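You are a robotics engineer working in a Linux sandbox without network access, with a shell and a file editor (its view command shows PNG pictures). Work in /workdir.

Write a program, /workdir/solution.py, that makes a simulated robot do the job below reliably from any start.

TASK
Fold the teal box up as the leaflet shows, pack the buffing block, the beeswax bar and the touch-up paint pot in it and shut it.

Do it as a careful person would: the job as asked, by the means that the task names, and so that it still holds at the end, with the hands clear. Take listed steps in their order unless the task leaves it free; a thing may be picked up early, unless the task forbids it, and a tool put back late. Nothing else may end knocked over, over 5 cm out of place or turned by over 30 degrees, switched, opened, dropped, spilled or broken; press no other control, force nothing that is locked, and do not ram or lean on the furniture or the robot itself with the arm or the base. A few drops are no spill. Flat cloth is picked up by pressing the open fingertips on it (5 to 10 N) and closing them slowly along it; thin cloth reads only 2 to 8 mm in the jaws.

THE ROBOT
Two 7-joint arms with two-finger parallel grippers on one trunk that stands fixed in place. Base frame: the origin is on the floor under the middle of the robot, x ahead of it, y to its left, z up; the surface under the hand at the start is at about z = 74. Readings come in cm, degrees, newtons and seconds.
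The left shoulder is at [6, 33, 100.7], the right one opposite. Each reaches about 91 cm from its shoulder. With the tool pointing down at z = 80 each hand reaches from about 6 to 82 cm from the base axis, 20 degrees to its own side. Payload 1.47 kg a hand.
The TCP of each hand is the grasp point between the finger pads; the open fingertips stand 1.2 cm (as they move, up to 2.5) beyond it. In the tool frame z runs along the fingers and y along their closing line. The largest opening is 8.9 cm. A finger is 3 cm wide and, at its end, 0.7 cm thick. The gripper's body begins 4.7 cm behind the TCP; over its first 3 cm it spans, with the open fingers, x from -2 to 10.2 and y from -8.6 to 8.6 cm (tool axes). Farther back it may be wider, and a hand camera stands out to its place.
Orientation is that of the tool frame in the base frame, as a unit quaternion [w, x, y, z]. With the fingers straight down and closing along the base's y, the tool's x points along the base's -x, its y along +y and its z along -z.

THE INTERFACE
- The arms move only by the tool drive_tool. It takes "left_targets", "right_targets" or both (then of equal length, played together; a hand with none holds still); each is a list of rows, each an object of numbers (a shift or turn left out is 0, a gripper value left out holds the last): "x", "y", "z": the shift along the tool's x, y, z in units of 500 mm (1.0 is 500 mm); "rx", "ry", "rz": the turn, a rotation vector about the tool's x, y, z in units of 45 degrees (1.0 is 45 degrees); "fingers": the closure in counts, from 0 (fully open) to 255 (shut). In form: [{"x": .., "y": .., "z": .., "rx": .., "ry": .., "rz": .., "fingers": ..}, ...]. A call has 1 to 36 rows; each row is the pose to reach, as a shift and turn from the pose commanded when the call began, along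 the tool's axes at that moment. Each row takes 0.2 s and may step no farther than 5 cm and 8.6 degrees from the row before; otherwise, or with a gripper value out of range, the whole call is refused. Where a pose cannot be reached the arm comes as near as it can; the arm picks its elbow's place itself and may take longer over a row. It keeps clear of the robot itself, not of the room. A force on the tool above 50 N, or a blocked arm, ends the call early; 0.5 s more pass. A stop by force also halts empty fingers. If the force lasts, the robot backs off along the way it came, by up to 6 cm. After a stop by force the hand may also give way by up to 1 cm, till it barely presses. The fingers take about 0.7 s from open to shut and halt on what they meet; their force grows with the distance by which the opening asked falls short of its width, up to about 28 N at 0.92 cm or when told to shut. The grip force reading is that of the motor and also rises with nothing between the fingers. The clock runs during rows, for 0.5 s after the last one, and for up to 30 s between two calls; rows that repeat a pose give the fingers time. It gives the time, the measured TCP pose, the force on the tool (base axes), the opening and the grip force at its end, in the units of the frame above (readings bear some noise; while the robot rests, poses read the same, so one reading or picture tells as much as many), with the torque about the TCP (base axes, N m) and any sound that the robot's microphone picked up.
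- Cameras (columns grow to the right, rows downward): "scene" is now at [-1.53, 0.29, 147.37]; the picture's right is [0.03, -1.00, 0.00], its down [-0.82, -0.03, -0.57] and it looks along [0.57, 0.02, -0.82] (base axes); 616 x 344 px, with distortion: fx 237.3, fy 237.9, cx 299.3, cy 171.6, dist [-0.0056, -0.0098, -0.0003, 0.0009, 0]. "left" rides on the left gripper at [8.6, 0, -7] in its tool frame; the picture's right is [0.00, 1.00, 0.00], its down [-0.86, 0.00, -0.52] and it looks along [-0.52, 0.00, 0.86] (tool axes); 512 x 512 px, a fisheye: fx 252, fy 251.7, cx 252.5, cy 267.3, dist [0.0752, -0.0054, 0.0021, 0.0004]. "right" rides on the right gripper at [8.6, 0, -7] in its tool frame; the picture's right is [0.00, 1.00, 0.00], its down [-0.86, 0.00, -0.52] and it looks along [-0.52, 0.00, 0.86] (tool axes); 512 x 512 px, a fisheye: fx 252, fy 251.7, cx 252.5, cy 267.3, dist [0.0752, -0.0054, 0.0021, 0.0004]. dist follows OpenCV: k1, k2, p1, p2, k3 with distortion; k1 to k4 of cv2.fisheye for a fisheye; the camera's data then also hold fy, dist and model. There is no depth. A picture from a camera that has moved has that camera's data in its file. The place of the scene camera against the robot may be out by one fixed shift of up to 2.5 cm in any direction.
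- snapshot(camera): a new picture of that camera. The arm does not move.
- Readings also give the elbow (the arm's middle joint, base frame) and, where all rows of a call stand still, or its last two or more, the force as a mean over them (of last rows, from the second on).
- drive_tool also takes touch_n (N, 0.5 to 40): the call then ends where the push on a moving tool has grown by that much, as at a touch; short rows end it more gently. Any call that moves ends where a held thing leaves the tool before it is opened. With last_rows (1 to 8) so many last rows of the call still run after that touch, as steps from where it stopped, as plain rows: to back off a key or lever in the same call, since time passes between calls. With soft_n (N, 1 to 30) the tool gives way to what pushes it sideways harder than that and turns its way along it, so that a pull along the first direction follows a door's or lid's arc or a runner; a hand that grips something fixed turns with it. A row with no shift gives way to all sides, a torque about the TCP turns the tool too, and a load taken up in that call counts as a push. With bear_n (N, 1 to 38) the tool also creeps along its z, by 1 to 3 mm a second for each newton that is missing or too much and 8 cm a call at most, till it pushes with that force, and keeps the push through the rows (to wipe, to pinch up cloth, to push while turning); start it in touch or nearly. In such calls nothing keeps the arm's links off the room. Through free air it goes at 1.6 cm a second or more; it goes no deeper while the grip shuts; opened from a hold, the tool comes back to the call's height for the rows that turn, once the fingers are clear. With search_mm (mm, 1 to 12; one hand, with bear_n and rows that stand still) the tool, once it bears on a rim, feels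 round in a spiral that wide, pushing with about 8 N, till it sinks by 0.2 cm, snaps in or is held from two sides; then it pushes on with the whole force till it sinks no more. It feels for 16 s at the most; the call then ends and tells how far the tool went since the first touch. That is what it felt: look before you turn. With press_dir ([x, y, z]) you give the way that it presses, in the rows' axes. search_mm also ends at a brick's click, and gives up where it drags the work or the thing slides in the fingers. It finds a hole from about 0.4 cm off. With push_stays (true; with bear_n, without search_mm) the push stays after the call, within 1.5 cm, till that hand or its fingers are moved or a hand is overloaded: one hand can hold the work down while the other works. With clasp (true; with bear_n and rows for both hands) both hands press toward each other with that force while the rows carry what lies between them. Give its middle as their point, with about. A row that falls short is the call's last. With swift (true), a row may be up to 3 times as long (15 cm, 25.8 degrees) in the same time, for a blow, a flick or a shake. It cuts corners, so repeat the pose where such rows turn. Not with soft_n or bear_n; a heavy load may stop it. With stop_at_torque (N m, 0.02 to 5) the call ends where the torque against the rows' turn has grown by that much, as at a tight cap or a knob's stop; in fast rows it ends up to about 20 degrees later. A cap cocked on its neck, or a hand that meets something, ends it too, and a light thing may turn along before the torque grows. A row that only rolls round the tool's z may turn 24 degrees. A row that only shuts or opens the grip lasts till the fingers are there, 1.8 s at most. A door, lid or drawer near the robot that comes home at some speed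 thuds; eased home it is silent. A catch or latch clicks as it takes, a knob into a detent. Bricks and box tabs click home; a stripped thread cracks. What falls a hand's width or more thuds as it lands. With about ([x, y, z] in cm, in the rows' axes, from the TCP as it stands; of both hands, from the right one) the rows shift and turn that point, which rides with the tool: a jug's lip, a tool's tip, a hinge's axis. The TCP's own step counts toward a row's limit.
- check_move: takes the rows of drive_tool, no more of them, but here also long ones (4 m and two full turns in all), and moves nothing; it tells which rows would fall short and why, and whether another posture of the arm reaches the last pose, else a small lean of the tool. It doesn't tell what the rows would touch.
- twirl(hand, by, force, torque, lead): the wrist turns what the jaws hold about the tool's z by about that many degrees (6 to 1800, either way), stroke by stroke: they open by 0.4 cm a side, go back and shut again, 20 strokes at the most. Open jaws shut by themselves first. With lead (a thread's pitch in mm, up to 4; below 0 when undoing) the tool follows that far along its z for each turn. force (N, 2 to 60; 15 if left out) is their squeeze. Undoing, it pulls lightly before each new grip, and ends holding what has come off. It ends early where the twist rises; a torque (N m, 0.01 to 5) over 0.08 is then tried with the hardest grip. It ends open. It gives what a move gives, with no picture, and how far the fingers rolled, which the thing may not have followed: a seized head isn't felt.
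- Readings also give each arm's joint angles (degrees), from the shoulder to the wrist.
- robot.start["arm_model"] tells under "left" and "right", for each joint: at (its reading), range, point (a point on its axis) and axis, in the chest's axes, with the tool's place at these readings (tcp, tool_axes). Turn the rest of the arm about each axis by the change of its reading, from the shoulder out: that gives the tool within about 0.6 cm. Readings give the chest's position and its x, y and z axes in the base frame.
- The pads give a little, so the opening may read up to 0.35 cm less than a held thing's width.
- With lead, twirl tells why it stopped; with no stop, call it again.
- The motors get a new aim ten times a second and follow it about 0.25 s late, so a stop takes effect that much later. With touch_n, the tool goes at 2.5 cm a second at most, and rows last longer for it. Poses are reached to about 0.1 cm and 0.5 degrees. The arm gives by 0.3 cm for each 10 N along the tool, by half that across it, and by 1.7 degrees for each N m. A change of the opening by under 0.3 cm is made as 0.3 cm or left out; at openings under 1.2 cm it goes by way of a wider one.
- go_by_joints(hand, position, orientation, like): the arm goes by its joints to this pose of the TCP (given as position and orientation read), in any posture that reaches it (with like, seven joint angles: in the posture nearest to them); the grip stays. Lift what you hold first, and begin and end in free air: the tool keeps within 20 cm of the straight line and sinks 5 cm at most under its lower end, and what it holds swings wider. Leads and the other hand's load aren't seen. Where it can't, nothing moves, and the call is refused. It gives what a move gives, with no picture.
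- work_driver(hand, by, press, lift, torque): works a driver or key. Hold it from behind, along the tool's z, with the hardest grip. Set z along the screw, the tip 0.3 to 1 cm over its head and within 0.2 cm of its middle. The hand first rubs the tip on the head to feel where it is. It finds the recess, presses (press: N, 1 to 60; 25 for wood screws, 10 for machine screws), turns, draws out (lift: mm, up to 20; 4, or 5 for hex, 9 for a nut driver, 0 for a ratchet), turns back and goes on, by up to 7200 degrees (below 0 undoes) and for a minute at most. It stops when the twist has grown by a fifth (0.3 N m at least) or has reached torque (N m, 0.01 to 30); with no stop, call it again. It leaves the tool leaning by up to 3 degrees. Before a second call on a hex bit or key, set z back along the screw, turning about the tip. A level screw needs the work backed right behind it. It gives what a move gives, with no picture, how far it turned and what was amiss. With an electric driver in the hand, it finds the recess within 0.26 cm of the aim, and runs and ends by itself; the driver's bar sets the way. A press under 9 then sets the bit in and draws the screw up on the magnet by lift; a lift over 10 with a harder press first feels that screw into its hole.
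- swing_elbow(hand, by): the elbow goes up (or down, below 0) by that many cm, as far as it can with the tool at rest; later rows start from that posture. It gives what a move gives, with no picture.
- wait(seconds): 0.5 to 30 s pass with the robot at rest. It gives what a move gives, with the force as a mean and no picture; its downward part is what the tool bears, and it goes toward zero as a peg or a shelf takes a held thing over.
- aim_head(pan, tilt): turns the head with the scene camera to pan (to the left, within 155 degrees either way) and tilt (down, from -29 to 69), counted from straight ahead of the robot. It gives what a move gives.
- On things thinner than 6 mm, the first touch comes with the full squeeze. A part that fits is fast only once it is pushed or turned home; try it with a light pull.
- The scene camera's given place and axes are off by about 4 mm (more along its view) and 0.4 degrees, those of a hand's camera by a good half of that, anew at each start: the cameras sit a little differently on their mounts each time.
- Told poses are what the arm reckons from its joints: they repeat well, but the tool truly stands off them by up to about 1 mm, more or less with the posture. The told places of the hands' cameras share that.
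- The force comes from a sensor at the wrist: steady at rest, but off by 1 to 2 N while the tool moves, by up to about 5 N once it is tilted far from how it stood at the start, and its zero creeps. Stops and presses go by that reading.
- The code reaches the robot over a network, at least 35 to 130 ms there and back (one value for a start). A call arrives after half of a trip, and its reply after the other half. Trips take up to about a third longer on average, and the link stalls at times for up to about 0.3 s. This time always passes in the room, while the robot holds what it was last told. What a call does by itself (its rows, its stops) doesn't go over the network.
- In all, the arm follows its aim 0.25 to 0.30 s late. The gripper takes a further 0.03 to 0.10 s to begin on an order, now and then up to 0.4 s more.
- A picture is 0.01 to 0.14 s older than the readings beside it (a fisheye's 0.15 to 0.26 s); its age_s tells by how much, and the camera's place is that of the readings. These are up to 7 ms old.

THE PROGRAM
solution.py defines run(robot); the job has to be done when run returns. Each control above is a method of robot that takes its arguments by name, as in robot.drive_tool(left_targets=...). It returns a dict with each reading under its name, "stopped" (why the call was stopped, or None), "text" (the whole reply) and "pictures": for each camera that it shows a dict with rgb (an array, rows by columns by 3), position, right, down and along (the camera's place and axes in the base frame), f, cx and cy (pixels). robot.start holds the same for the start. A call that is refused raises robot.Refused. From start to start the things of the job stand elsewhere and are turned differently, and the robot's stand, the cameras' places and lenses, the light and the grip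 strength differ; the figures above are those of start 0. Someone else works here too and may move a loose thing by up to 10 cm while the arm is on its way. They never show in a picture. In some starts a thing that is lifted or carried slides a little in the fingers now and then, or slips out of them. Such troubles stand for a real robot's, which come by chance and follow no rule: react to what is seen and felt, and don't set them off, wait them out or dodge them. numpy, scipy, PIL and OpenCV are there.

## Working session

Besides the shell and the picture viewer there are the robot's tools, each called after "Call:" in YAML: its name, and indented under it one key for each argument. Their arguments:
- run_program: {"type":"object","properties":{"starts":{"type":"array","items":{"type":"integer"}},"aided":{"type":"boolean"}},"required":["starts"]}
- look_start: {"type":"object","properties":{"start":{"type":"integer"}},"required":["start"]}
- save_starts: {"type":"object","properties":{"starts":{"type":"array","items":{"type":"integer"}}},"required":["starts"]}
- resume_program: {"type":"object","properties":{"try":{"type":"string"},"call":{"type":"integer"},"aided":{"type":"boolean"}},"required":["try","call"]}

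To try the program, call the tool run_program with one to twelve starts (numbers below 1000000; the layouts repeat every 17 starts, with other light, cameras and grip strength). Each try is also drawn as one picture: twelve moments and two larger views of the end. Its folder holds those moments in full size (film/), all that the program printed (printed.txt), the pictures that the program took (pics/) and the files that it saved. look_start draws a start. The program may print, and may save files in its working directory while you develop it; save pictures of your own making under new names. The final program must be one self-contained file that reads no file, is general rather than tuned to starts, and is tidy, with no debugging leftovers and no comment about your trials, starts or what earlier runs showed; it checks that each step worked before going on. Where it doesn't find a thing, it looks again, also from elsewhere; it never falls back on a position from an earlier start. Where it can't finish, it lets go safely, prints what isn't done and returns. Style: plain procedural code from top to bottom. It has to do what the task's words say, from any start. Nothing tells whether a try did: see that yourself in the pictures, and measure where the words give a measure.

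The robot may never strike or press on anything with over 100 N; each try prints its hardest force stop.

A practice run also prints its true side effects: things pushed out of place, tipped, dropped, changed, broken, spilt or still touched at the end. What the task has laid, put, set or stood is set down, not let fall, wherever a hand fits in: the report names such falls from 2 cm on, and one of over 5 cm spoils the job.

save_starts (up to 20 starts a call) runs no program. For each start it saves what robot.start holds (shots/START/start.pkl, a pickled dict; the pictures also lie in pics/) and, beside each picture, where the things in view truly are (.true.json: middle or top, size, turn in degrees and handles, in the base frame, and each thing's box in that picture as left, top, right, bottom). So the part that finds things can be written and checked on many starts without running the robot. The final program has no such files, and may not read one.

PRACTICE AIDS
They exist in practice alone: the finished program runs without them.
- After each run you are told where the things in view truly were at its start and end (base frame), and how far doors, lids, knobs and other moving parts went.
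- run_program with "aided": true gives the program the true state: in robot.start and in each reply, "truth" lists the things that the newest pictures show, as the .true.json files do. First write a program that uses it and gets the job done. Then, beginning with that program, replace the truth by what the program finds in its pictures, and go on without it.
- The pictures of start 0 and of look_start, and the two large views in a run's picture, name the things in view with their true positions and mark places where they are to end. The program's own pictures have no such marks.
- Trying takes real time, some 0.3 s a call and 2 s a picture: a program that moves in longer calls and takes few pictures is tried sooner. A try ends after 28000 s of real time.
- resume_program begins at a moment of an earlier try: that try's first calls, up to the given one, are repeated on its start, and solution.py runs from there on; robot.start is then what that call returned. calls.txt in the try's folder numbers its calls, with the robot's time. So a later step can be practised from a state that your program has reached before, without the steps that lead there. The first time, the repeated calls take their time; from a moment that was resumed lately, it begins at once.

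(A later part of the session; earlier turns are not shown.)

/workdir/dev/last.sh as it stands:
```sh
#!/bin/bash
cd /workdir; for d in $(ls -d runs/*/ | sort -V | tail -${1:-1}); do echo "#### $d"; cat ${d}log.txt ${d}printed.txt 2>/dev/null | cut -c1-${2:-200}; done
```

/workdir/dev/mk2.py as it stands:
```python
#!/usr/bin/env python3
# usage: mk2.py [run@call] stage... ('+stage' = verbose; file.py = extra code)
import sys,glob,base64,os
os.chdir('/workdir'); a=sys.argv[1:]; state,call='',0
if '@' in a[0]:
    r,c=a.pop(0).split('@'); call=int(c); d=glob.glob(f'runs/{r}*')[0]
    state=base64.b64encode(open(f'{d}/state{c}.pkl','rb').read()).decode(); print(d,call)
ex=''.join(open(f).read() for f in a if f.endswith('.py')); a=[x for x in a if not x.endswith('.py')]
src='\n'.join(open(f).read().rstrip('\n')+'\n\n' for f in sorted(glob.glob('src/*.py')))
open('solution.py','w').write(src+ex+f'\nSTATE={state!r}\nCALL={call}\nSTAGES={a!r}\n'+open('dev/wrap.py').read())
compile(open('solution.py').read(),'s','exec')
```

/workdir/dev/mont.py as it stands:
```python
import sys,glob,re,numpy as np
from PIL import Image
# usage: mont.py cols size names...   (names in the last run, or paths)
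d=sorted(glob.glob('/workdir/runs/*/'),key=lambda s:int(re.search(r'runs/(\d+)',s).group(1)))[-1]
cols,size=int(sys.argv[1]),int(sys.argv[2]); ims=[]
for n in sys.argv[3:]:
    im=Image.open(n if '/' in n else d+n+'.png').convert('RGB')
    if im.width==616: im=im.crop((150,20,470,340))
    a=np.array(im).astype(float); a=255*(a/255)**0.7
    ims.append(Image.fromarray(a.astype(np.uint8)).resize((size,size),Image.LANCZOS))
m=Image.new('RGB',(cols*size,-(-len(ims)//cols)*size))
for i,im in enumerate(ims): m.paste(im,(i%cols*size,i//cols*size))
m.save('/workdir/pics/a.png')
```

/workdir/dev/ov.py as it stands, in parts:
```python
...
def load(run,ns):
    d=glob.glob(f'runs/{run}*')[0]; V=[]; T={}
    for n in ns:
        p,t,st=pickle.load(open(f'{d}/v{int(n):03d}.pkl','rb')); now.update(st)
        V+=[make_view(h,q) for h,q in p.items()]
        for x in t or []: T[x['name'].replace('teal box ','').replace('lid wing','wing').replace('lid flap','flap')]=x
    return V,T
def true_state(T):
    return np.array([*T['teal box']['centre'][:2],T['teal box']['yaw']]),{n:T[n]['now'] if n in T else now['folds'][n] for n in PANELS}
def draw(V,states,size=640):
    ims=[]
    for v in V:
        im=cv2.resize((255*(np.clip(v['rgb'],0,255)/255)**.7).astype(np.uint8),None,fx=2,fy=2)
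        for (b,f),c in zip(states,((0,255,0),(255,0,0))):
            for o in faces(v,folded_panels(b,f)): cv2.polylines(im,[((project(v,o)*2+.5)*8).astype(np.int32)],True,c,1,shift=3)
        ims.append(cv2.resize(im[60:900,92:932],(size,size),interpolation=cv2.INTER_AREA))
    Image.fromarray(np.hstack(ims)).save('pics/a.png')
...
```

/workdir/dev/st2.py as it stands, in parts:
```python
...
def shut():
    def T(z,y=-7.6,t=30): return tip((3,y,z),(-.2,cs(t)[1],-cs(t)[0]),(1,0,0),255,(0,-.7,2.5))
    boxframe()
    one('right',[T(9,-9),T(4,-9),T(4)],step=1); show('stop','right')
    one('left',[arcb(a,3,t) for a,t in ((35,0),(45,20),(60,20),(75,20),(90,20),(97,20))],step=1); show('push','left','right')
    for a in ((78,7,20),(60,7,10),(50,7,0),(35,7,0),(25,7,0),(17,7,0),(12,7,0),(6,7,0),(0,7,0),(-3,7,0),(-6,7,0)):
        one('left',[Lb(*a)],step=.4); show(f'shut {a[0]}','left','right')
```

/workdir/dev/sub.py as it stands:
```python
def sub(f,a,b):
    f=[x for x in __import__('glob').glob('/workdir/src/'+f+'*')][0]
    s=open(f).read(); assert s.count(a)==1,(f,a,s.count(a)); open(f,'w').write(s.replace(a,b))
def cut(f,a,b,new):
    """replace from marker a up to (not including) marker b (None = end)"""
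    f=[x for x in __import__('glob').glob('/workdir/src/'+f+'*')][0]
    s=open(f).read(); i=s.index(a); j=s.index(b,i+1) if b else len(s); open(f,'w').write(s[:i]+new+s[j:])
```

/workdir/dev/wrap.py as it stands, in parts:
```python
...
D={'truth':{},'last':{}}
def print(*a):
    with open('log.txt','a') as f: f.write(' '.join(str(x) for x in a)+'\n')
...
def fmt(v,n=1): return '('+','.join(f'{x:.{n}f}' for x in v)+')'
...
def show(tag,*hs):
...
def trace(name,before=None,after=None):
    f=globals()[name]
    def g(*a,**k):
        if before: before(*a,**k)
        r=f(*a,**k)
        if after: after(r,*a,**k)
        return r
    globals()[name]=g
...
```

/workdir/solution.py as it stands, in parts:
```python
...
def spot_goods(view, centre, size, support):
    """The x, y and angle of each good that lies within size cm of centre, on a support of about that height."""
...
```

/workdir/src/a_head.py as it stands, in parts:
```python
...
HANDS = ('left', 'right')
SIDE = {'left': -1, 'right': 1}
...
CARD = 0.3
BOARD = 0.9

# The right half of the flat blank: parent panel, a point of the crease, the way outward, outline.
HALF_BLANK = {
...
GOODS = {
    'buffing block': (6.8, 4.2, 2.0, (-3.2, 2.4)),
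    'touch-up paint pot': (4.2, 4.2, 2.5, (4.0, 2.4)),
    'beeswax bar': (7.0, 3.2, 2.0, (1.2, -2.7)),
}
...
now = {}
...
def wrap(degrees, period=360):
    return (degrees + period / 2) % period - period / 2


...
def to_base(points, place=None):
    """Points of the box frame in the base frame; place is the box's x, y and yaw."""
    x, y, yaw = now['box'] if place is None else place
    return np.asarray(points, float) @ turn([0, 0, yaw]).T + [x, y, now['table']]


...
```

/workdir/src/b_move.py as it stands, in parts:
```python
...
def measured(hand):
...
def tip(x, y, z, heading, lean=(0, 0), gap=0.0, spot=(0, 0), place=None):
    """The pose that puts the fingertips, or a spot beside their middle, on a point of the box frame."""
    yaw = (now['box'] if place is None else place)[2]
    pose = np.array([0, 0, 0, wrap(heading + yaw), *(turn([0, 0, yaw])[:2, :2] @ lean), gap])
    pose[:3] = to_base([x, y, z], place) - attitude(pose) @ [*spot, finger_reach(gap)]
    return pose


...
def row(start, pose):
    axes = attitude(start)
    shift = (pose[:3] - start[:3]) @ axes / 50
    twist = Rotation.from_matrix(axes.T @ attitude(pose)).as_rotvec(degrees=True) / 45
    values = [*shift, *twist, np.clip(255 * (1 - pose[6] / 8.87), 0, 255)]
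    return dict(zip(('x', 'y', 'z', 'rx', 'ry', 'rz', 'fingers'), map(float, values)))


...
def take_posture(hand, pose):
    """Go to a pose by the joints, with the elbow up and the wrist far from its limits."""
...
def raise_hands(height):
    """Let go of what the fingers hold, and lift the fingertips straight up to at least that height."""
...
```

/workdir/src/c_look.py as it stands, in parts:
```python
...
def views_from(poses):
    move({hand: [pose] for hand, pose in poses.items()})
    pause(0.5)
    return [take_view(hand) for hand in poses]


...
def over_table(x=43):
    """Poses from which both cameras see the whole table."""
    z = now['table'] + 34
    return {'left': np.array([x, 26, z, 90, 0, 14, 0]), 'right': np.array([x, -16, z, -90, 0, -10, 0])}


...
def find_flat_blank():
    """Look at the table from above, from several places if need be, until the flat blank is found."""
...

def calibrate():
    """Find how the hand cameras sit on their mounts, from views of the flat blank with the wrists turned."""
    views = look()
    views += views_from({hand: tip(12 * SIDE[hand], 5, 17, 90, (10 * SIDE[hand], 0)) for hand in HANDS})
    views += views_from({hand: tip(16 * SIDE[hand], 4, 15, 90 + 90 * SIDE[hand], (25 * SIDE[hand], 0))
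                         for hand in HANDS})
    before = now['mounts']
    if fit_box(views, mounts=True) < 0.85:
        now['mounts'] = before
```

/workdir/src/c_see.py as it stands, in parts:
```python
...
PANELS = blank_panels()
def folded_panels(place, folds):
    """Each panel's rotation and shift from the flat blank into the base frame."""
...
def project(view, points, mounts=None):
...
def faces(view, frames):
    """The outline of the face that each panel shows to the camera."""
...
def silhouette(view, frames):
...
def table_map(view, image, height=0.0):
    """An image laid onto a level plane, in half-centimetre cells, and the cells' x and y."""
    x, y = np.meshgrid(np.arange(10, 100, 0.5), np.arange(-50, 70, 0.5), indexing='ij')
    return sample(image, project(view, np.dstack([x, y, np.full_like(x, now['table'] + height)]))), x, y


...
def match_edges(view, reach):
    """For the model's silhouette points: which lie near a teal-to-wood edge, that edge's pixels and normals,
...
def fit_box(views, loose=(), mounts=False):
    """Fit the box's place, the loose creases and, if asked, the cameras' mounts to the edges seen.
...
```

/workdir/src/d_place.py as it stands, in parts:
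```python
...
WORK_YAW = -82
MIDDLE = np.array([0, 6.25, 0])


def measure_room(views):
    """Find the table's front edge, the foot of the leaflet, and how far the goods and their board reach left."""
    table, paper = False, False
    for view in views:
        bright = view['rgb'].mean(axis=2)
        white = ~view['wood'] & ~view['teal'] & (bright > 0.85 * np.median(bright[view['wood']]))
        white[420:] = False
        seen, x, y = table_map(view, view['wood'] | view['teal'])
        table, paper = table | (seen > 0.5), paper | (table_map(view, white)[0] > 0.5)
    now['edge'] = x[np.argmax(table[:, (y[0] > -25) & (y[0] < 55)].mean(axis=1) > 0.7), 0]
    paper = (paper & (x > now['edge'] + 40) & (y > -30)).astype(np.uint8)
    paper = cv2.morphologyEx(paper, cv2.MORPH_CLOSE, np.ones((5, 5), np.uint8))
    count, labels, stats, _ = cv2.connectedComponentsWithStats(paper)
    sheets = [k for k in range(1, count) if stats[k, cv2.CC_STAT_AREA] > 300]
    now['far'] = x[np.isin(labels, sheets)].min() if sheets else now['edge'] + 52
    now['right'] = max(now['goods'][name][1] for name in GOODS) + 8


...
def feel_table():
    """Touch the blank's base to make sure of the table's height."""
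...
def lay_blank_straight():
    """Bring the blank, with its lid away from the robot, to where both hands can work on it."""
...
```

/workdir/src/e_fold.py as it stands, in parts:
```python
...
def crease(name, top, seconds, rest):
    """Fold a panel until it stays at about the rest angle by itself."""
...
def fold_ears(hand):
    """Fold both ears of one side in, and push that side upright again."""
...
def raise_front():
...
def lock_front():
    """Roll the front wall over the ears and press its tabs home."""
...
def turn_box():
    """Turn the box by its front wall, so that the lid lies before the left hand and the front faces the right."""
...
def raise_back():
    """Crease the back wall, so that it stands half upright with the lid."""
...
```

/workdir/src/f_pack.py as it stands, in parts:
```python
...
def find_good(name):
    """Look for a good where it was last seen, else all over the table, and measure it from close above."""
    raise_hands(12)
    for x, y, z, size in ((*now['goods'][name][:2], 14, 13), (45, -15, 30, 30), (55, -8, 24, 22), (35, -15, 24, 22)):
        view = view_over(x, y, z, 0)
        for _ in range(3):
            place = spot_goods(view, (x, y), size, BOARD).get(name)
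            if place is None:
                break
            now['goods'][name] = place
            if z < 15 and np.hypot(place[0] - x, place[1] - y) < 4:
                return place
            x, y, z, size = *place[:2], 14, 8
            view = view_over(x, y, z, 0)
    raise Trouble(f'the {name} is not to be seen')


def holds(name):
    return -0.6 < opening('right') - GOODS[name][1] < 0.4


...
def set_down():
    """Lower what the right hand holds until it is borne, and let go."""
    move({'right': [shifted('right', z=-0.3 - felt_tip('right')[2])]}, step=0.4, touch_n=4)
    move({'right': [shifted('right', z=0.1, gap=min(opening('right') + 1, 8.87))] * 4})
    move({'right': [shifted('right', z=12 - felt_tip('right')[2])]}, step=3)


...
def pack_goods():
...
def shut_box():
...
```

View /workdir/runs/067_start0/film.png

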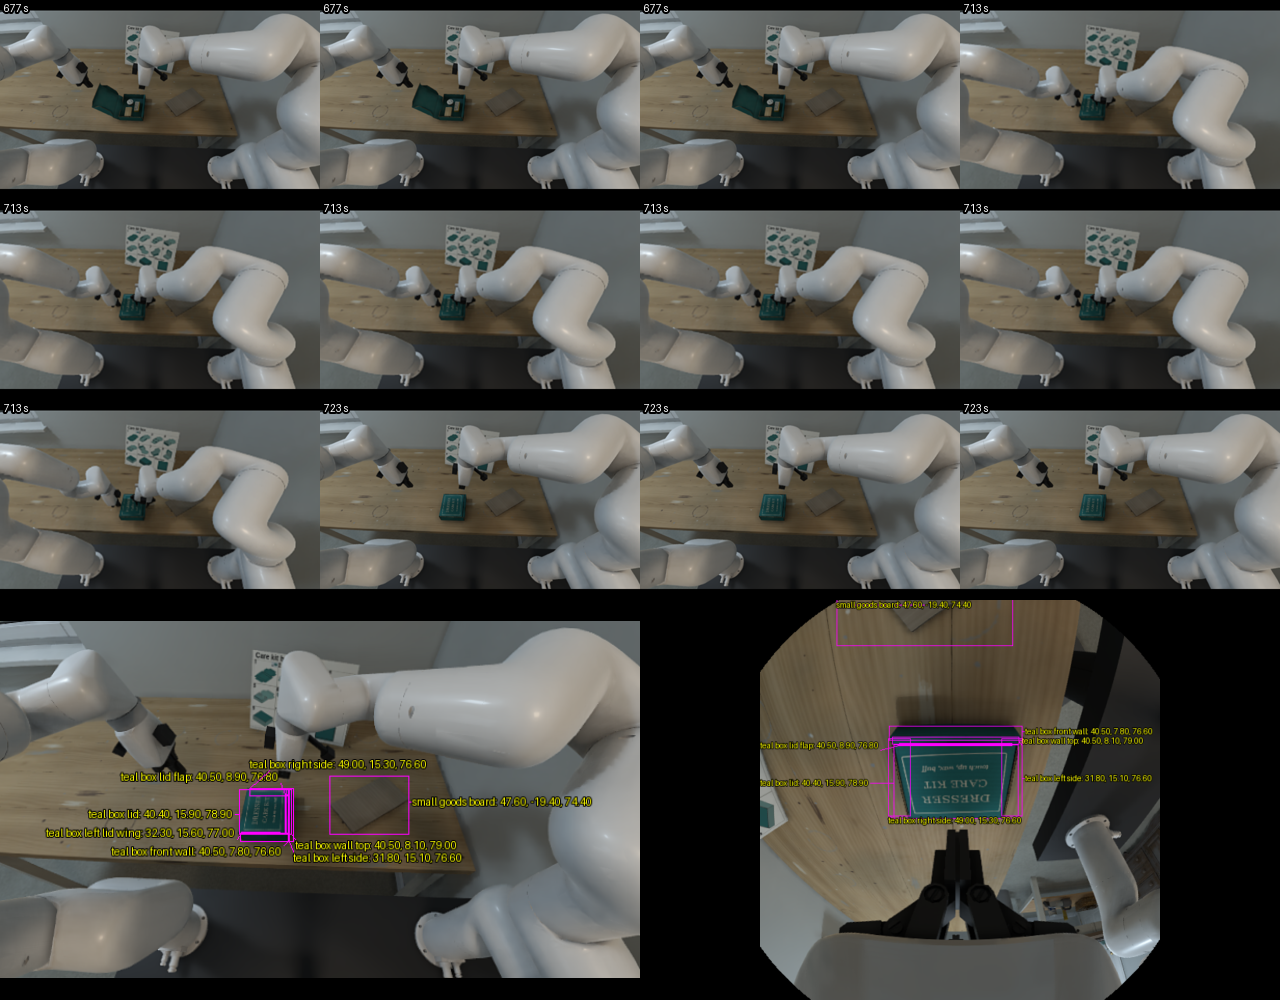

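```bash
cd /workdir; cat > src/g_run.py <<'EOF'
# ---------------------------------------------------------------- the job

def get_ready(robot):
    now.update(robot=robot, reply=robot.start, table=74.0, box=np.array([50.0, 15.0, -90.0]), clicks=0,
               goods={}, packed={}, folds={name: 0 for name in PANELS},
               mounts={hand: np.zeros(6) for hand in HANDS}, pose={hand: np.zeros(7) for hand in HANDS})
    now['pose'] = {hand: measured(hand) for hand in HANDS}


def survey():
    """Find the blank, the goods and the room there is to work in."""
    for hand, pose in over_table().items():
        take_posture(hand, pose)
    views = find_flat_blank()
    now['goods'] = spot_goods(views[1], (50, -17), 28, BOARD)
    for name in GOODS:
        if name not in now['goods']:
            find_good(name)
    measure_room(views)
    calibrate()
    feel_table()


def let_go():
    """Set down what may be held, and take the hands clear."""
    if any(holds(name) for name in GOODS) and now['pose']['right'][6] == 0:
        set_down()
    raise_hands(22)


def run(robot):
    get_ready(robot)
    steps = [('find the things', survey), ('lay the blank straight', lay_blank_straight),
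             ('fold the box', fold_box), ('pack the goods', pack_goods), ('shut the box', shut_box)]
    for k, (_, step) in enumerate(steps):
        try:
            step()
        except (Trouble, robot.Refused) as trouble:
            print(f'Stopped, because {trouble}. Not done:', ', '.join(what for what, _ in steps[k:]))
            break
    else:
        print('The box is folded, packed and shut.')
    try:
        let_go()
    except (Trouble, robot.Refused) as trouble:
        print('The hands could not be taken clear:', trouble)
EOF
python3 - <<'EOF'
import sys; sys.path.insert(0,'dev')
from sub import *
sub('f_',"""    for x, y, z, size in ((*now['goods'][name][:2], 14, 13), (45, -15, 30, 30), (55, -8, 24, 22), (35, -15, 24, 22)):""",
"""    last = [(*now['goods'][name][:2], 14, 13)] if name in now['goods'] else []
    for x, y, z, size in last + [(45, -15, 30, 30), (55, -8, 24, 22), (35, -15, 24, 22)]:""")
s=open('dev/mk2.py').read()
s=s.replace("src='\\n'.join","""ALL=['survey()','lay_blank_straight()',"crease('left side',158,30,90)","crease('right side',158,30,90)","fold_ears('left')","fold_ears('right')",'raise_front()','lock_front()',"crease('left wing',185,10,97)","crease('right wing',185,10,97)",'turn_box()',"crease('flap',115,0.5,55)",'raise_back()','pack_goods()','shut_box()']
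import re
a=[y for x in a for m in [re.fullmatch(r'(\\+?)(\\d*):(\\d*)',x)] for y in ([m[1]+s for s in ALL[int(m[2] or 0):int(m[3] or 99)]] if m else [x])]
src='\\n'.join""")
open('dev/mk2.py','w').write(s)
EOF
python3 dev/mk2.py 0:
```

```text
(no output)
```

Call:
run_program:
  starts: [1,2,3]
  aided: true

```text
start 1: the program ran to its end; ended at 25 s after 12 calls; force stops 0; side effects: none; picture: runs/068_start1/film.png
truly, at the start (base frame, cm): teal box middle [53.4, 17.2, 74.1], turned -27.0 degrees; buffing block middle [58.2, -13.3, 75.9], turned 140.0 degrees; teal box inside top [53.5, 17.3, 74.3], turned -27.0 degrees; beeswax bar middle [53.6, -19.9, 75.9], turned 151.0 degrees; touch-up paint pot middle [49.0, -26.4, 76.1], turned 145.0 degrees; small goods board middle [53.6, -19.9, 74.4], turned 145.0 degrees; teal box left front ear middle [39.0, 13.4, 74.1], turned to -0.0 degrees (shut 90.0, open 0.0); teal box left side middle [43.6, 22.3, 74.1], turned to 0.0 degrees (shut 90.0, open 0.0); teal box front wall middle [48.9, 8.5, 74.1], turned to -0.0 degrees (shut 90.0, open 0.0); teal box wall top middle [47.6, 6.0, 74.1], turned to -0.0 degrees (shut 90.0, open 0.0); teal box inner wall middle [46.4, 3.6, 74.1], turned to 0.0 degrees (shut 90.0, open 0.0); teal box left back ear middle [48.1, 30.9, 74.1], turned to 0.0 degrees (shut 90.0, open 0.0); teal box back wall middle [58.0, 25.9, 74.1], turned to -0.0 degrees (shut 90.0, open 0.0); teal box right front ear middle [58.6, 3.2, 74.1], turned to -0.0 degrees (shut 90.0, open 0.0); teal box right side middle [63.2, 12.1, 74.1], turned to 0.0 degrees (shut 90.0, open 0.0); teal box right back ear middle [67.7, 20.8, 74.1], turned to 0.0 degrees (shut 90.0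, open 0.0)
truly, at the end (base frame, cm): teal box middle [53.4, 17.2, 74.1], turned -27.0 degrees; buffing block middle [58.2, -13.3, 75.9], turned 140.0 degrees; teal box inside top [53.5, 17.3, 74.3], turned -27.0 degrees; beeswax bar middle [53.6, -19.9, 75.9], turned 151.0 degrees; touch-up paint pot middle [49.0, -26.4, 76.1], turned 145.0 degrees; teal box right side middle [63.2, 12.1, 74.1], turned to 0.0 degrees (shut 90.0, open 0.0); teal box left back ear middle [48.1, 30.9, 74.1], turned to 0.0 degrees (shut 90.0, open 0.0); teal box left lid wing middle [53.5, 39.0, 74.1], turned to 0.0 degrees (shut 90.0, open 0.0); teal box right front ear middle [58.6, 3.2, 74.1], turned to -0.0 degrees (shut 90.0, open 0.0); teal box back wall middle [58.0, 25.9, 74.1], turned to -0.0 degrees (shut 90.0, open 0.0); teal box right back ear middle [67.7, 20.8, 74.1], turned to 0.0 degrees (shut 90.0, open 0.0); teal box left side middle [43.6, 22.3, 74.1], turned to 0.0 degrees (shut 90.0, open 0.0); teal box lid middle [62.2, 34.1, 74.1], turned to 0.0 degrees (shut 90.0, open 0.0); teal box front wall middle [48.9, 8.5, 74.1], turned to -0.0 degrees (shut 90.0, open 0.0); teal box wall top middle [47.6, 6.0, 74.1], turned to -0.0 degrees (shut 90.0, open 0.0); teal box inner wall middle [46.4, 3.6, 74.1], turned to 0.0 degrees (shut 90.0, open 0.0)
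truly, parts that move: teal box left front ear turns from 90 (shut) to 0 (open) degrees: -0 at the start, -0 to -0 on the way, -0 at the end; teal box left side turns from 90 (shut) to 0 (open) degrees: 0 at the start, 0 to 0 on the way, 0 at the end; teal box front wall turns from 90 (shut) to 0 (open) degrees: -0 at the start, -0 to -0 on the way, -0 at the end; teal box wall top turns from 90 (shut) to 0 (open) degrees: -0 at the start, -0 to -0 on the way, -0 at the end; teal box inner wall turns from 90 (shut) to 0 (open) degrees: 0 at the start, 0 to 0 on the way, 0 at the end; teal box left back ear turns from 90 (shut) to 0 (open) degrees: 0 at the start, 0 to 0 on the way, 0 at the end; teal box back wall turns from 90 (shut) to 0 (open) degrees: -0 at the start, -0 to -0 on the way, -0 at the end; teal box right front ear turns from 90 (shut) to 0 (open) degrees: -0 at the start, -0 to -0 on the way, -0 at the end

start 2: the program ran to its end; ended at 25 s after 12 calls; force stops 0; side effects: none; picture: runs/068_start2/film.png
truly, at the start (base frame, cm): teal box middle [46.1, 13.7, 74.1], turned 19.0 degrees; buffing block middle [50.9, -14.7, 75.9], turned -95.0 degrees; teal box inside top [46.1, 13.8, 74.3], turned 19.0 degrees; beeswax bar middle [58.9, -14.8, 75.9], turned -84.0 degrees; touch-up paint pot middle [66.9, -14.8, 76.1], turned -90.0 degrees; small goods board middle [58.9, -14.8, 74.4], turned -90.0 degrees; teal box back wall middle [43.0, 23.0, 74.1], turned to -0.0 degrees (shut 90.0, open 0.0); teal box left side middle [35.6, 10.1, 74.1], turned to 0.0 degrees (shut 90.0, open 0.0); teal box left back ear middle [32.5, 19.4, 74.1], turned to 0.0 degrees (shut 90.0, open 0.0); teal box right side middle [56.6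, 17.2, 74.1], turned to 0.0 degrees (shut 90.0, open 0.0); teal box right back ear middle [53.5, 26.5, 74.1], turned to 0.0 degrees (shut 90.0, open 0.0); teal box lid middle [40.0, 31.8, 74.1], turned to 0.0 degrees (shut 90.0, open 0.0); teal box front wall middle [49.3, 4.4, 74.1], turned to -0.0 degrees (shut 90.0, open 0.0); teal box inner wall middle [51.0, -0.8, 74.1], turned to 0.0 degrees (shut 90.0, open 0.0); teal box left lid wing middle [30.4, 28.9, 74.1], turned to 0.0 degrees (shut 90.0, open 0.0); teal box left front ear middle [38.9, 0.7, 74.1], turned to -0.0 degrees (shut 90.0, open 0.0)
truly, at the end (base frame, cm): teal box middle [46.1, 13.7, 74.1], turned 19.0 degrees; buffing block middle [50.9, -14.7, 75.9], turned -95.0 degrees; teal box inside top [46.1, 13.8, 74.3], turned 19.0 degrees; beeswax bar middle [58.9, -14.8, 75.9], turned -84.0 degrees; touch-up paint pot middle [66.9, -14.8, 76.1], turned -90.0 degrees; teal box left back ear middle [32.5, 19.4, 74.1], turned to 0.0 degrees (shut 90.0, open 0.0); teal box right side middle [56.6, 17.2, 74.1], turned to 0.0 degrees (shut 90.0, open 0.0); teal box back wall middle [43.0, 23.0, 74.1], turned to -0.0 degrees (shut 90.0, open 0.0); teal box right back ear middle [53.5, 26.5, 74.1], turned to 0.0 degrees (shut 90.0, open 0.0); teal box left side middle [35.6, 10.1, 74.1], turned to 0.0 degrees (shut 90.0, open 0.0); teal box left lid wing middle [30.4, 28.9, 74.1], turned to 0.0 degrees (shut 90.0, open 0.0); teal box right front ear middle [59.8, 7.8, 74.1], turned to -0.0 degrees (shut 90.0, open 0.0); teal box lid middle [40.0, 31.8, 74.1], turned to 0.0 degrees (shut 90.0, open 0.0); teal box front wall middle [49.3, 4.4, 74.1], turned to -0.0 degrees (shut 90.0, open 0.0); teal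 box wall top middle [50.2, 1.8, 74.1], turned to -0.0 degrees (shut 90.0, open 0.0); teal box inner wall middle [51.0, -0.8, 74.1], turned to 0.0 degrees (shut 90.0, open 0.0)
truly, parts that move: teal box back wall turns from 90 (shut) to 0 (open) degrees: -0 at the start, -0 to -0 on the way, -0 at the end; teal box left side turns from 90 (shut) to 0 (open) degrees: 0 at the start, 0 to 0 on the way, 0 at the end; teal box left back ear turns from 90 (shut) to 0 (open) degrees: 0 at the start, 0 to 0 on the way, 0 at the end; teal box right side turns from 90 (shut) to 0 (open) degrees: 0 at the start, 0 to 0 on the way, 0 at the end; teal box right back ear turns from 90 (shut) to 0 (open) degrees: 0 at the start, 0 to 0 on the way, 0 at the end; teal box lid turns from 90 (shut) to 0 (open) degrees: 0 at the start, 0 to 0 on the way, 0 at the end; teal box front wall turns from 90 (shut) to 0 (open) degrees: -0 at the start, -0 to -0 on the way, -0 at the end; teal box inner wall turns from 90 (shut) to 0 (open) degrees: 0 at the start, 0 to 0 on the way, 0 at the end

start 3: the program ran to its end; ended at 283 s after 130 calls; force stops 0; side effects: none; picture: runs/068_start3/film.png
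truly, at the start (base frame, cm): teal box middle [53.0, 18.4, 74.1], turned -86.0 degrees; buffing block middle [67.5, -8.2, 75.9], turned 83.0 degrees; teal box inside top [53.1, 18.4, 74.3], turned -86.0 degrees; beeswax bar middle [59.6, -7.8, 75.9], turned 94.0 degrees; touch-up paint pot middle [51.6, -7.5, 76.1], turned 88.0 degrees; small goods board middle [59.6, -7.8, 74.4], turned 88.0 degrees; teal box right front ear middle [43.7, 6.7, 74.1], turned to -0.0 degrees (shut 90.0, open 0.0); teal box right side middle [53.7, 7.3, 74.1], turned to 0.0 degrees (shut 90.0, open 0.0); teal box inner wall middle [37.7, 17.4, 74.1], turned to 0.0 degrees (shut 90.0, open 0.0); teal box wall top middle [40.4, 17.6, 74.1], turned to -0.0 degrees (shut 90.0, open 0.0); teal box front wall middle [43.2, 17.7, 74.1], turned to -0.0 degrees (shut 90.0, open 0.0); teal box left front ear middle [42.3, 28.8, 74.1], turned to -0.0 degrees (shut 90.0, open 0.0); teal box right back ear middle [63.4, 8.0, 74.1], turned to 0.0 degrees (shut 90.0, open 0.0); teal box left side middle [52.3, 29.4, 74.1], turned to 0.0 degrees (shut 90.0, open 0.0); teal box back wall middle [62.8, 19.0, 74.1], turned to -0.0 degrees (shut 90.0, open 0.0); teal box right lid wing middle [73.0, 9.6, 74.1], turned to 0.0 degrees (shut 90.0, open 0.0)
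truly, at the end (base frame, cm): teal box middle [31.6, 20.0, 74.1], turned -81.0 degrees; buffing block middle [67.5, -8.2, 75.9], turned 83.0 degrees; teal box inside top [31.7, 20.1, 74.3], turned -81.0 degrees; beeswax bar middle [59.6, -7.8, 75.9], turned 94.0 degrees; touch-up paint pot middle [51.6, -7.5, 76.1], turned 88.0 degrees; teal box right side middle [33.0, 11.6, 76.6], turned to 91.5 degrees (shut 90.0, open 0.0); teal box left side middle [30.2, 28.6, 76.6], turned to 89.7 degrees (shut 90.0, open 0.0); teal box right front ear middle [23.7, 8.6, 76.6], turned to -29.9 degrees (shut 90.0, open 0.0); teal box left back ear middle [39.4, 31.2, 76.5], turned to -23.2 degrees (shut 90.0, open 0.0); teal box right back ear middle [42.5, 11.7, 76.6], turned to -29.9 degrees (shut 90.0, open 0.0); teal box left front ear middle [20.4, 28.1, 76.5], turned to -23.2 degrees (shut 90.0, open 0.0); teal box front wall middle [21.9, 18.4, 74.2], turned to 0.3 degrees (shut 90.0, open 0.0); teal box wall top middle [19.2, 18.0, 74.2], turned to 0.0 degrees (shut 90.0, open 0.0); teal box back wall middle [41.3, 21.6, 74.2], turned to 0.0 degrees (shut 90.0, open 0.0); teal box left lid wing middle [49.1, 33.1, 74.2], turned to 0.0 degrees (shut 90.0, open 0.0); teal box inner wall middle [16.5, 17.6, 74.2], turned to 0.0 degrees (shut 90.0, open 0.0)
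truly, parts that move: teal box right front ear turns from 90 (shut) to 0 (open) degrees: -0 at the start, -54.7 to 0.2 on the way, -29.9 at the end; teal box right side turns from 90 (shut) to 0 (open) degrees: 0 at the start, -0.1 to 153.4 on the way, 91.5 at the end; teal box inner wall turns from 90 (shut) to 0 (open) degrees: 0 at the start, 0 to 0 on the way, 0 at the end; teal box wall top turns from 90 (shut) to 0 (open) degrees: -0 at the start, -0 to 0.1 on the way, 0 at the end; teal box front wall turns from 90 (shut) to 0 (open) degrees: -0 at the start, -0 to 0.3 on the way, 0.3 at the end; teal box left front ear turns from 90 (shut) to 0 (open) degrees: -0 at the start, -44.5 to 0.2 on the way, -23.2 at the end; teal box right back ear turns from 90 (shut) to 0 (open) degrees: 0 at the start, -54.6 to 0.3 on the way, -29.9 at the end; teal box left side turns from 90 (shut) to 0 (open) degrees: 0 at the start, -0.1 to 150.5 on the way, 89.7 at the end
```

```bash
cd /workdir; dev/last.sh 3 200
```

```text
#### runs/068_start1/
  7 found 0.78 (53.3,17.3,-27.5)
 11 look 0.71  off=(-0.3,-0.1,0.1),-0.4,t0
   ! 12 right hand out of reach, approached as far as the arm can: row 11 (row 11: the arm is stretched; short by 0.4 cm and 2.0 degrees) (0,-0,-0) (0,0,-0)
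FAILED 12 tring>", line 1, in <module>
  File "solution.py", line 1068, in survey
    calibrate()
    ~~~~~~~~~^^
  File "solution.py", line 337, in calibrate
    views += views_from({hand: tip(12 * SIDE[hand], 5, 17, 90, (10 * SIDE[hand], 0)) for hand in HANDS})
             ~~~~~~~~~~^^^^^^^^^^^^^^^^^^^^^^^^^^^^^^^^^^^^^^^^^^^^^^^^^^^^^^^^^^^^^^^^^^^^^^^^^^^^^^^^^
  File "solution.py", line 263, in views_from
    move({hand: [pose] for hand, pose in poses.items()})
    ~~~~^^^^^^^^^^^^^^^^^^^^^^^^^^^^^^^^^^^^^^^^^^^^^^^^
  File "solution.py", line 1139, in g
    r=f(*a,**k)
  File "solution.py", line 159, in move
    raise Trouble('a pose is out of reach')
<run_path>.Trouble: a pose is out of reach

[[-1.1, -5.7, -1.3, 131.7, 10.7, 50.2, 67.1], [31.1, 63.2, 17.5, 28.6, -6.4, 87.7, 51.4]]
#### runs/068_start2/
  7 found 0.90 (46.3,13.7,18.9) off=(-0.2,0.0,0.1),0.1,t0
 11 look 0.80  off=(-0.2,-0.0,0.1),0.3,t0
   ! 12 right hand out of reach, approached as far as the arm can: row 20 (row 20: the arm is stretched; short by 0.4 cm and 2.0 degrees) (0,0,-0) (0,0,-0)
FAILED 12 tring>", line 1, in <module>
  File "solution.py", line 1068, in survey
    calibrate()
    ~~~~~~~~~^^
  File "solution.py", line 337, in calibrate
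    views += views_from({hand: tip(12 * SIDE[hand], 5, 17, 90, (10 * SIDE[hand], 0)) for hand in HANDS})
             ~~~~~~~~~~^^^^^^^^^^^^^^^^^^^^^^^^^^^^^^^^^^^^^^^^^^^^^^^^^^^^^^^^^^^^^^^^^^^^^^^^^^^^^^^^^
  File "solution.py", line 263, in views_from
    move({hand: [pose] for hand, pose in poses.items()})
    ~~~~^^^^^^^^^^^^^^^^^^^^^^^^^^^^^^^^^^^^^^^^^^^^^^^^
  File "solution.py", line 1139, in g
    r=f(*a,**k)
  File "solution.py", line 159, in move
    raise Trouble('a pose is out of reach')
<run_path>.Trouble: a pose is out of reach

[[3.1, -32.7, 19.7, 153.6, 11.9, 51.2, 117.4], [38.1, 62.1, 24.7, 29.4, -15.7, 93.7, 0.6]]
#### runs/068_start3/
  7 found 1.00 (52.9,18.3,-86.3)
 11 look 0.98 
== 21 survey() t=40 cpu=2 elbow=-34
 29 found 0.93 (36.7,28.0,-88.4)
 37 found 0.96 (34.3,29.7,-89.4) off=(-0.0,-0.2,0.1),0.4,t0
 45 found 0.91 (33.2,30.4,-89.7) off=(-0.1,-0.2,0.2),-0.3,t0
 53 found 0.95 (31.8,19.6,-81.8)
== 53 lay_blank_straight() t=110 cpu=1 elbow=-38
 70 look 0.91 LS~91/90 LF~-22/-23 LB~-22/-23 LS=90 LF=-23 LB=-23
== 70 crease('left side',158,30,90) t=171 cpu=0 elbow=-28
 85 look 0.93 RS~93/92 RF~-25/-30 RB~-29/-30 RS=92 RF=-30 RB=-30
== 85 crease('right side',158,30,90) t=230 cpu=0 elbow=-28
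   ! 92 left hand out of reach, approached as far as the arm can: row 6 (row 6: joint 2, 4 at its end (1 is at the shoulder); short by 1.0 cm and 0.0 degrees) (-0,-0,-0) (-1,-7,28)
folding the left ears: a pose is out of reach
 97 look 0.92 LF~-18/-23 LB~-23/-23 LS~92/90
   ! 103 left hand out of reach, approached as far as the arm can: row 5 (row 5: joint 2, 4 at its end (1 is at the shoulder); short by 1.0 cm and 0.0 degrees) (0,0,0) (-0,-6,26)
folding the left ears: a pose is out of reach
108 look 0.91 LF~-18/-23 LB~-24/-23 LS~92/90
   ! 114 left hand out of reach, approached as far as the arm can: row 5 (row 5: joint 2, 4 at its end (1 is at the shoulder); short by 1.2 cm and 0.0 degrees) (0,0,0) (-0,-6,27)
folding the left ears: a pose is out of reach
119 look 0.91 LF~-18/-23 LB~-23/-23 LS~91/90
   ! 125 left hand out of reach, approached as far as the arm can: row 5 (row 5: joint 2, 4 at its end (1 is at the shoulder); short by 1.2 cm and 0.0 degrees) (-0,0,-0) (-2,-6,27)
folding the left ears: a pose is out of reach
130 look 0.92 LF~-19/-23 LB~-23/-23 LS~91/90
FAILED 130 Traceback (most recent call last):
  File "solution.py", line 1166, in run
    exec(stage,globals())
    ~~~~^^^^^^^^^^^^^^^^^
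  File "<string>", line 1, in <module>
  File "solution.py", line 716, in fold_ears
    raise Trouble(f'the {hand} ears do not stay folded')
<run_path>.Trouble: the left ears do not stay folded

[[65.0, -95.3, -59.6, 153.1, -55.7, 100.1, 133.1], [49.7, -2.4, 4.9, 131.7, 10.5, 41.4, 137.2]]
```

```bash
cd /workdir; python3 - <<'EOF'
import pickle
st=pickle.load(open('runs/068_start3/state21.pkl','rb')); print({k:st[k] for k in ('edge','far','right','mounts','table')})
EOF
python3 dev/mont.py 3 420 runs/068_start3/pics/000_scene.png $(ls runs/068_start3/pics/*_left.png | sed -n 2p) $(ls runs/068_start3/pics/*_right.png | sed -n 2p) runs/068_start1/pics/000_scene.png $(ls runs/068_start1/pics/*_left.png | sed -n 2p) $(ls runs/068_start1/pics/*_right.png | sed -n 2p); ls runs/068_start1/pics runs/068_start1; ls shots
```

```text
{'edge': np.float64(24.5), 'far': np.float64(65.0), 'right': np.float64(0.34999999999997833), 'mounts': {'left': array([-0.22691043, -0.00144716, -0.00973593, -0.03672482,  0.15537005,
        0.19110866]), 'right': array([-0.0310519 ,  0.2014401 ,  0.06128022,  0.07313295, -0.2418504 ,
        0.49620075])}, 'table': 74.0}
runs/068_start1:
calls.txt
film
film.png
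log.txt
pics
printed.txt
solution.py
v006.pkl
v007.pkl
v010.pkl
v011.pkl

runs/068_start1/pics:
000_left.json
000_left.png
000_right.json
000_right.png
000_scene.json
000_scene.png
008_left.json
008_left.png
009_right.json
009_right.png
013_left.json
013_left.png
014_right.json
014_right.png
0
1
10
11
12
13
14
15
16
2
3
4
5
6
7
8
9
```

View /workdir/pics/a.png

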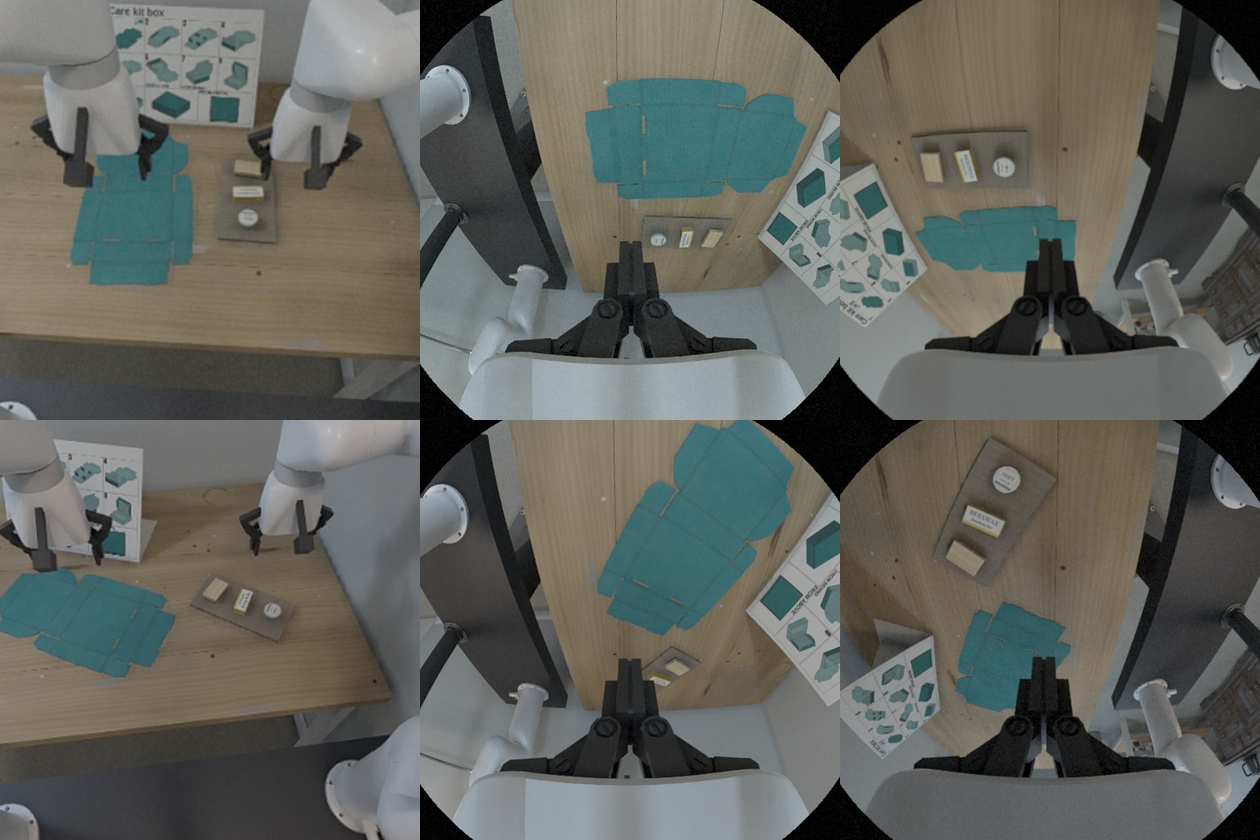

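```bash
cd /workdir; cat > dev/t_room.py <<'EOF'
import sys
exec(open('dev/ov.py').read().split("if __name__")[0])
ims=[]
for run in sys.argv[1:]:
    d=glob.glob(f'runs/{run}')[0]; ns=sorted(int(f[-7:-4]) for f in glob.glob(d+'/v*.pkl'))[:2]
    V,T=load(run,ns); row=[]
    for view in V:
        bright = view['rgb'].mean(axis=2)
        white = ~view['wood'] & ~view['teal'] & (bright > 0.85 * np.median(bright[view['wood']]))
        white[420:]=False
        m=table_map(view,view['rgb'])[0]; w=table_map(view,white)[0]>.5; m[w]=(255,0,255); row.append(np.clip(m,0,255)[::-1,::-1])
    ims.append(np.hstack(row))
Image.fromarray(np.vstack(ims).astype(np.uint8)).resize((960,360*len(ims))).save('pics/a.png')
EOF
python3 dev/t_room.py 068_start3 068_start1 068_start2
```

```text
(no output)
```

View /workdir/pics/a.png

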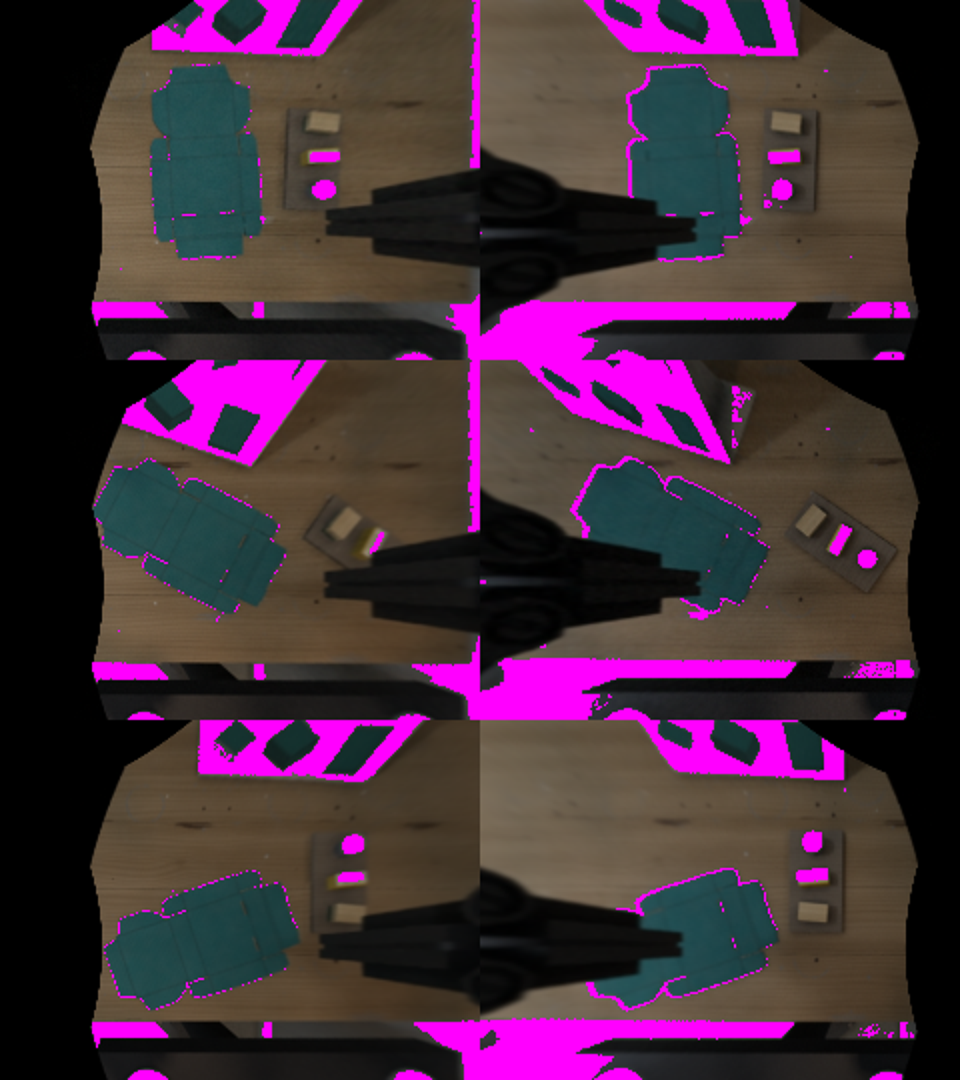

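```bash
cd /workdir; cat > /tmp/e.py <<'EOF'
import sys; sys.path.insert(0,'dev')
from sub import *
sub('d_',"""        white[420:] = False
""","""        blank = silhouette(view, folded_panels(now['box'], now['folds'])).astype(np.uint8)
        white &= cv2.dilate(blank, np.ones((11, 11), np.uint8)) == 0
        white[420:] = False
""")
cut('c_look','def calibrate',None,'''def calibrate(views):
    """Find how the hand cameras sit on their mounts, from more views of the flat blank with the wrists turned."""
    x, y, _ = to_base(MIDDLE)
    place = [min(x - 1, 50), min(y, 22), -90]
    for out, heading, lean in (13, -90, 12), (12, 0, 10), (16, 90, 25):
        views = views + views_from({hand: tip(out * SIDE[hand], 0, 16, 90 + heading * SIDE[hand], (lean * SIDE[hand], 0),
                                              place=place) for hand in HANDS})
    before = now['mounts']
    fit_box(views[2:], mounts=True)
    if fit_box(views[2:], mounts=True) < 0.8:
        now['mounts'] = before
    views_from(over_table())
''')
sub('c_look',"    views_from(over_table())\n","")
sub('c_look',"def calibrate(views):","def calibrate():")
sub('c_look',"    for out, heading, lean in (13","    views = []\n    for out, heading, lean in (13")
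sub('c_look',"""        views = views + views_from({hand: tip(out * SIDE[hand], 0, 16, 90 + heading * SIDE[hand], (lean * SIDE[hand], 0),
                                              place=place) for hand in HANDS})""","""        views += views_from({hand: tip(out * SIDE[hand], 0, 16, 90 + heading * SIDE[hand], (lean * SIDE[hand], 0),
                                       place=place) for hand in HANDS})""")
sub('c_look',"""    fit_box(views[2:], mounts=True)
    if fit_box(views[2:], mounts=True) < 0.8:""","""    if fit_box(views, mounts=True) < 0.8:""")
sub('d_',"MIDDLE = np.array([0, 6.25, 0])\n","")
sub('a_',"BOARD = 0.9\n","BOARD = 0.9\nMIDDLE = np.array([0, 6.25, 0])\n")
s=open('dev/wrap.py').read()
s=s.replace("def run(robot):","""trace('calibrate',after=lambda r: show(f'calib {D["share"]:.2f} '+' '.join(fmt(m,2) for m in now['mounts'].values())))
trace('measure_room',after=lambda r,v: print('    room',now['edge'],now['far'],round(now['right'],1),{n[-3:]:fmt(p) for n,p in now['goods'].items()}))
def run(robot):""")
open('dev/wrap.py','w').write(s)
EOF
python3 /tmp/e.py; cat > /tmp/t.py <<'EOF'
import sys
exec(open('dev/ov.py').read().split("if __name__")[0])
for run in ('068_start1','068_start2'):
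  for ns in ([6,7],[10,11]):
    V,T=load(run,ns); b,f=true_state(T); now['box']=b.copy()
    print(run,ns,fit_box(V),now['box']-b); 
    for v in V:
        found,px,nr,ins=match_edges(v,4); e=np.sum((project(v,np.vstack(faces(v,folded_panels(now['box'],now['folds'])))[found])-px)*nr,axis=1)
        print('   ',found.sum(),ins.sum(),(abs(e)<2.5).sum(),e.mean().round(2),e.std().round(2))
    print('  mounts',fit_box(V,mounts=True),now['box']-b,now['mounts'])
V,T=load('068_start1',[10,11]); draw(V,[true_state(T)])
EOF
python3 /tmp/t.py
```

```text
068_start1 [6, 7] 0.7833827893175074 [-0.1   0.07 -0.5 ]
    194 194 194 0.32 0.81
    141 145 71 -0.79 2.37
  mounts 0.9970326409495549 [ 0.29  0.02 -0.4 ] {'left': array([-0.02,  0.16,  0.14, -0.06,  0.54,  0.11]), 'right': array([-0.02,  0.67,  0.1 , -0.02,  0.02,  0.13])}
068_start1 [10, 11] 0.7129337539432177 [ 0.29 -0.05  0.41]
    166 167 121 -0.4 2.06
    126 151 105 -0.42 1.89
  mounts 0.975 [ 0.16 -0.19 -0.54] {'left': array([-0.  ,  0.47,  0.2 ,  0.14,  0.35,  0.05]), 'right': array([-0.  ,  0.33,  0.23, -0.03,  0.07,  0.38])}
068_start2 [6, 7] 0.8979591836734694 [ 0.22  0.03 -0.08]
    196 196 162 1.33 1.09
    147 147 147 0.46 0.87
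  mounts 1.0 [ 0.15  0.27 -0.3 ] {'left': array([ 0.13,  0.18, -0.75,  0.15, -0.  ,  0.  ]), 'right': array([ 0.13,  0.03, -0.04,  0.03,  0.1 , -0.21])}
068_start2 [10, 11] 0.8 [ 0.2   0.1  -0.25]
    168 169 111 2.11 1.08
    156 156 150 -0.05 1.3
  mounts 0.9876160990712074 [ 0.11  0.09 -0.27] {'left': array([ 0.07,  0.2 , -0.66,  0.03, -0.04, -0.  ]), 'right': array([ 0.07,  0.01, -0.01,  0.39,  0.05, -0.23])}
```

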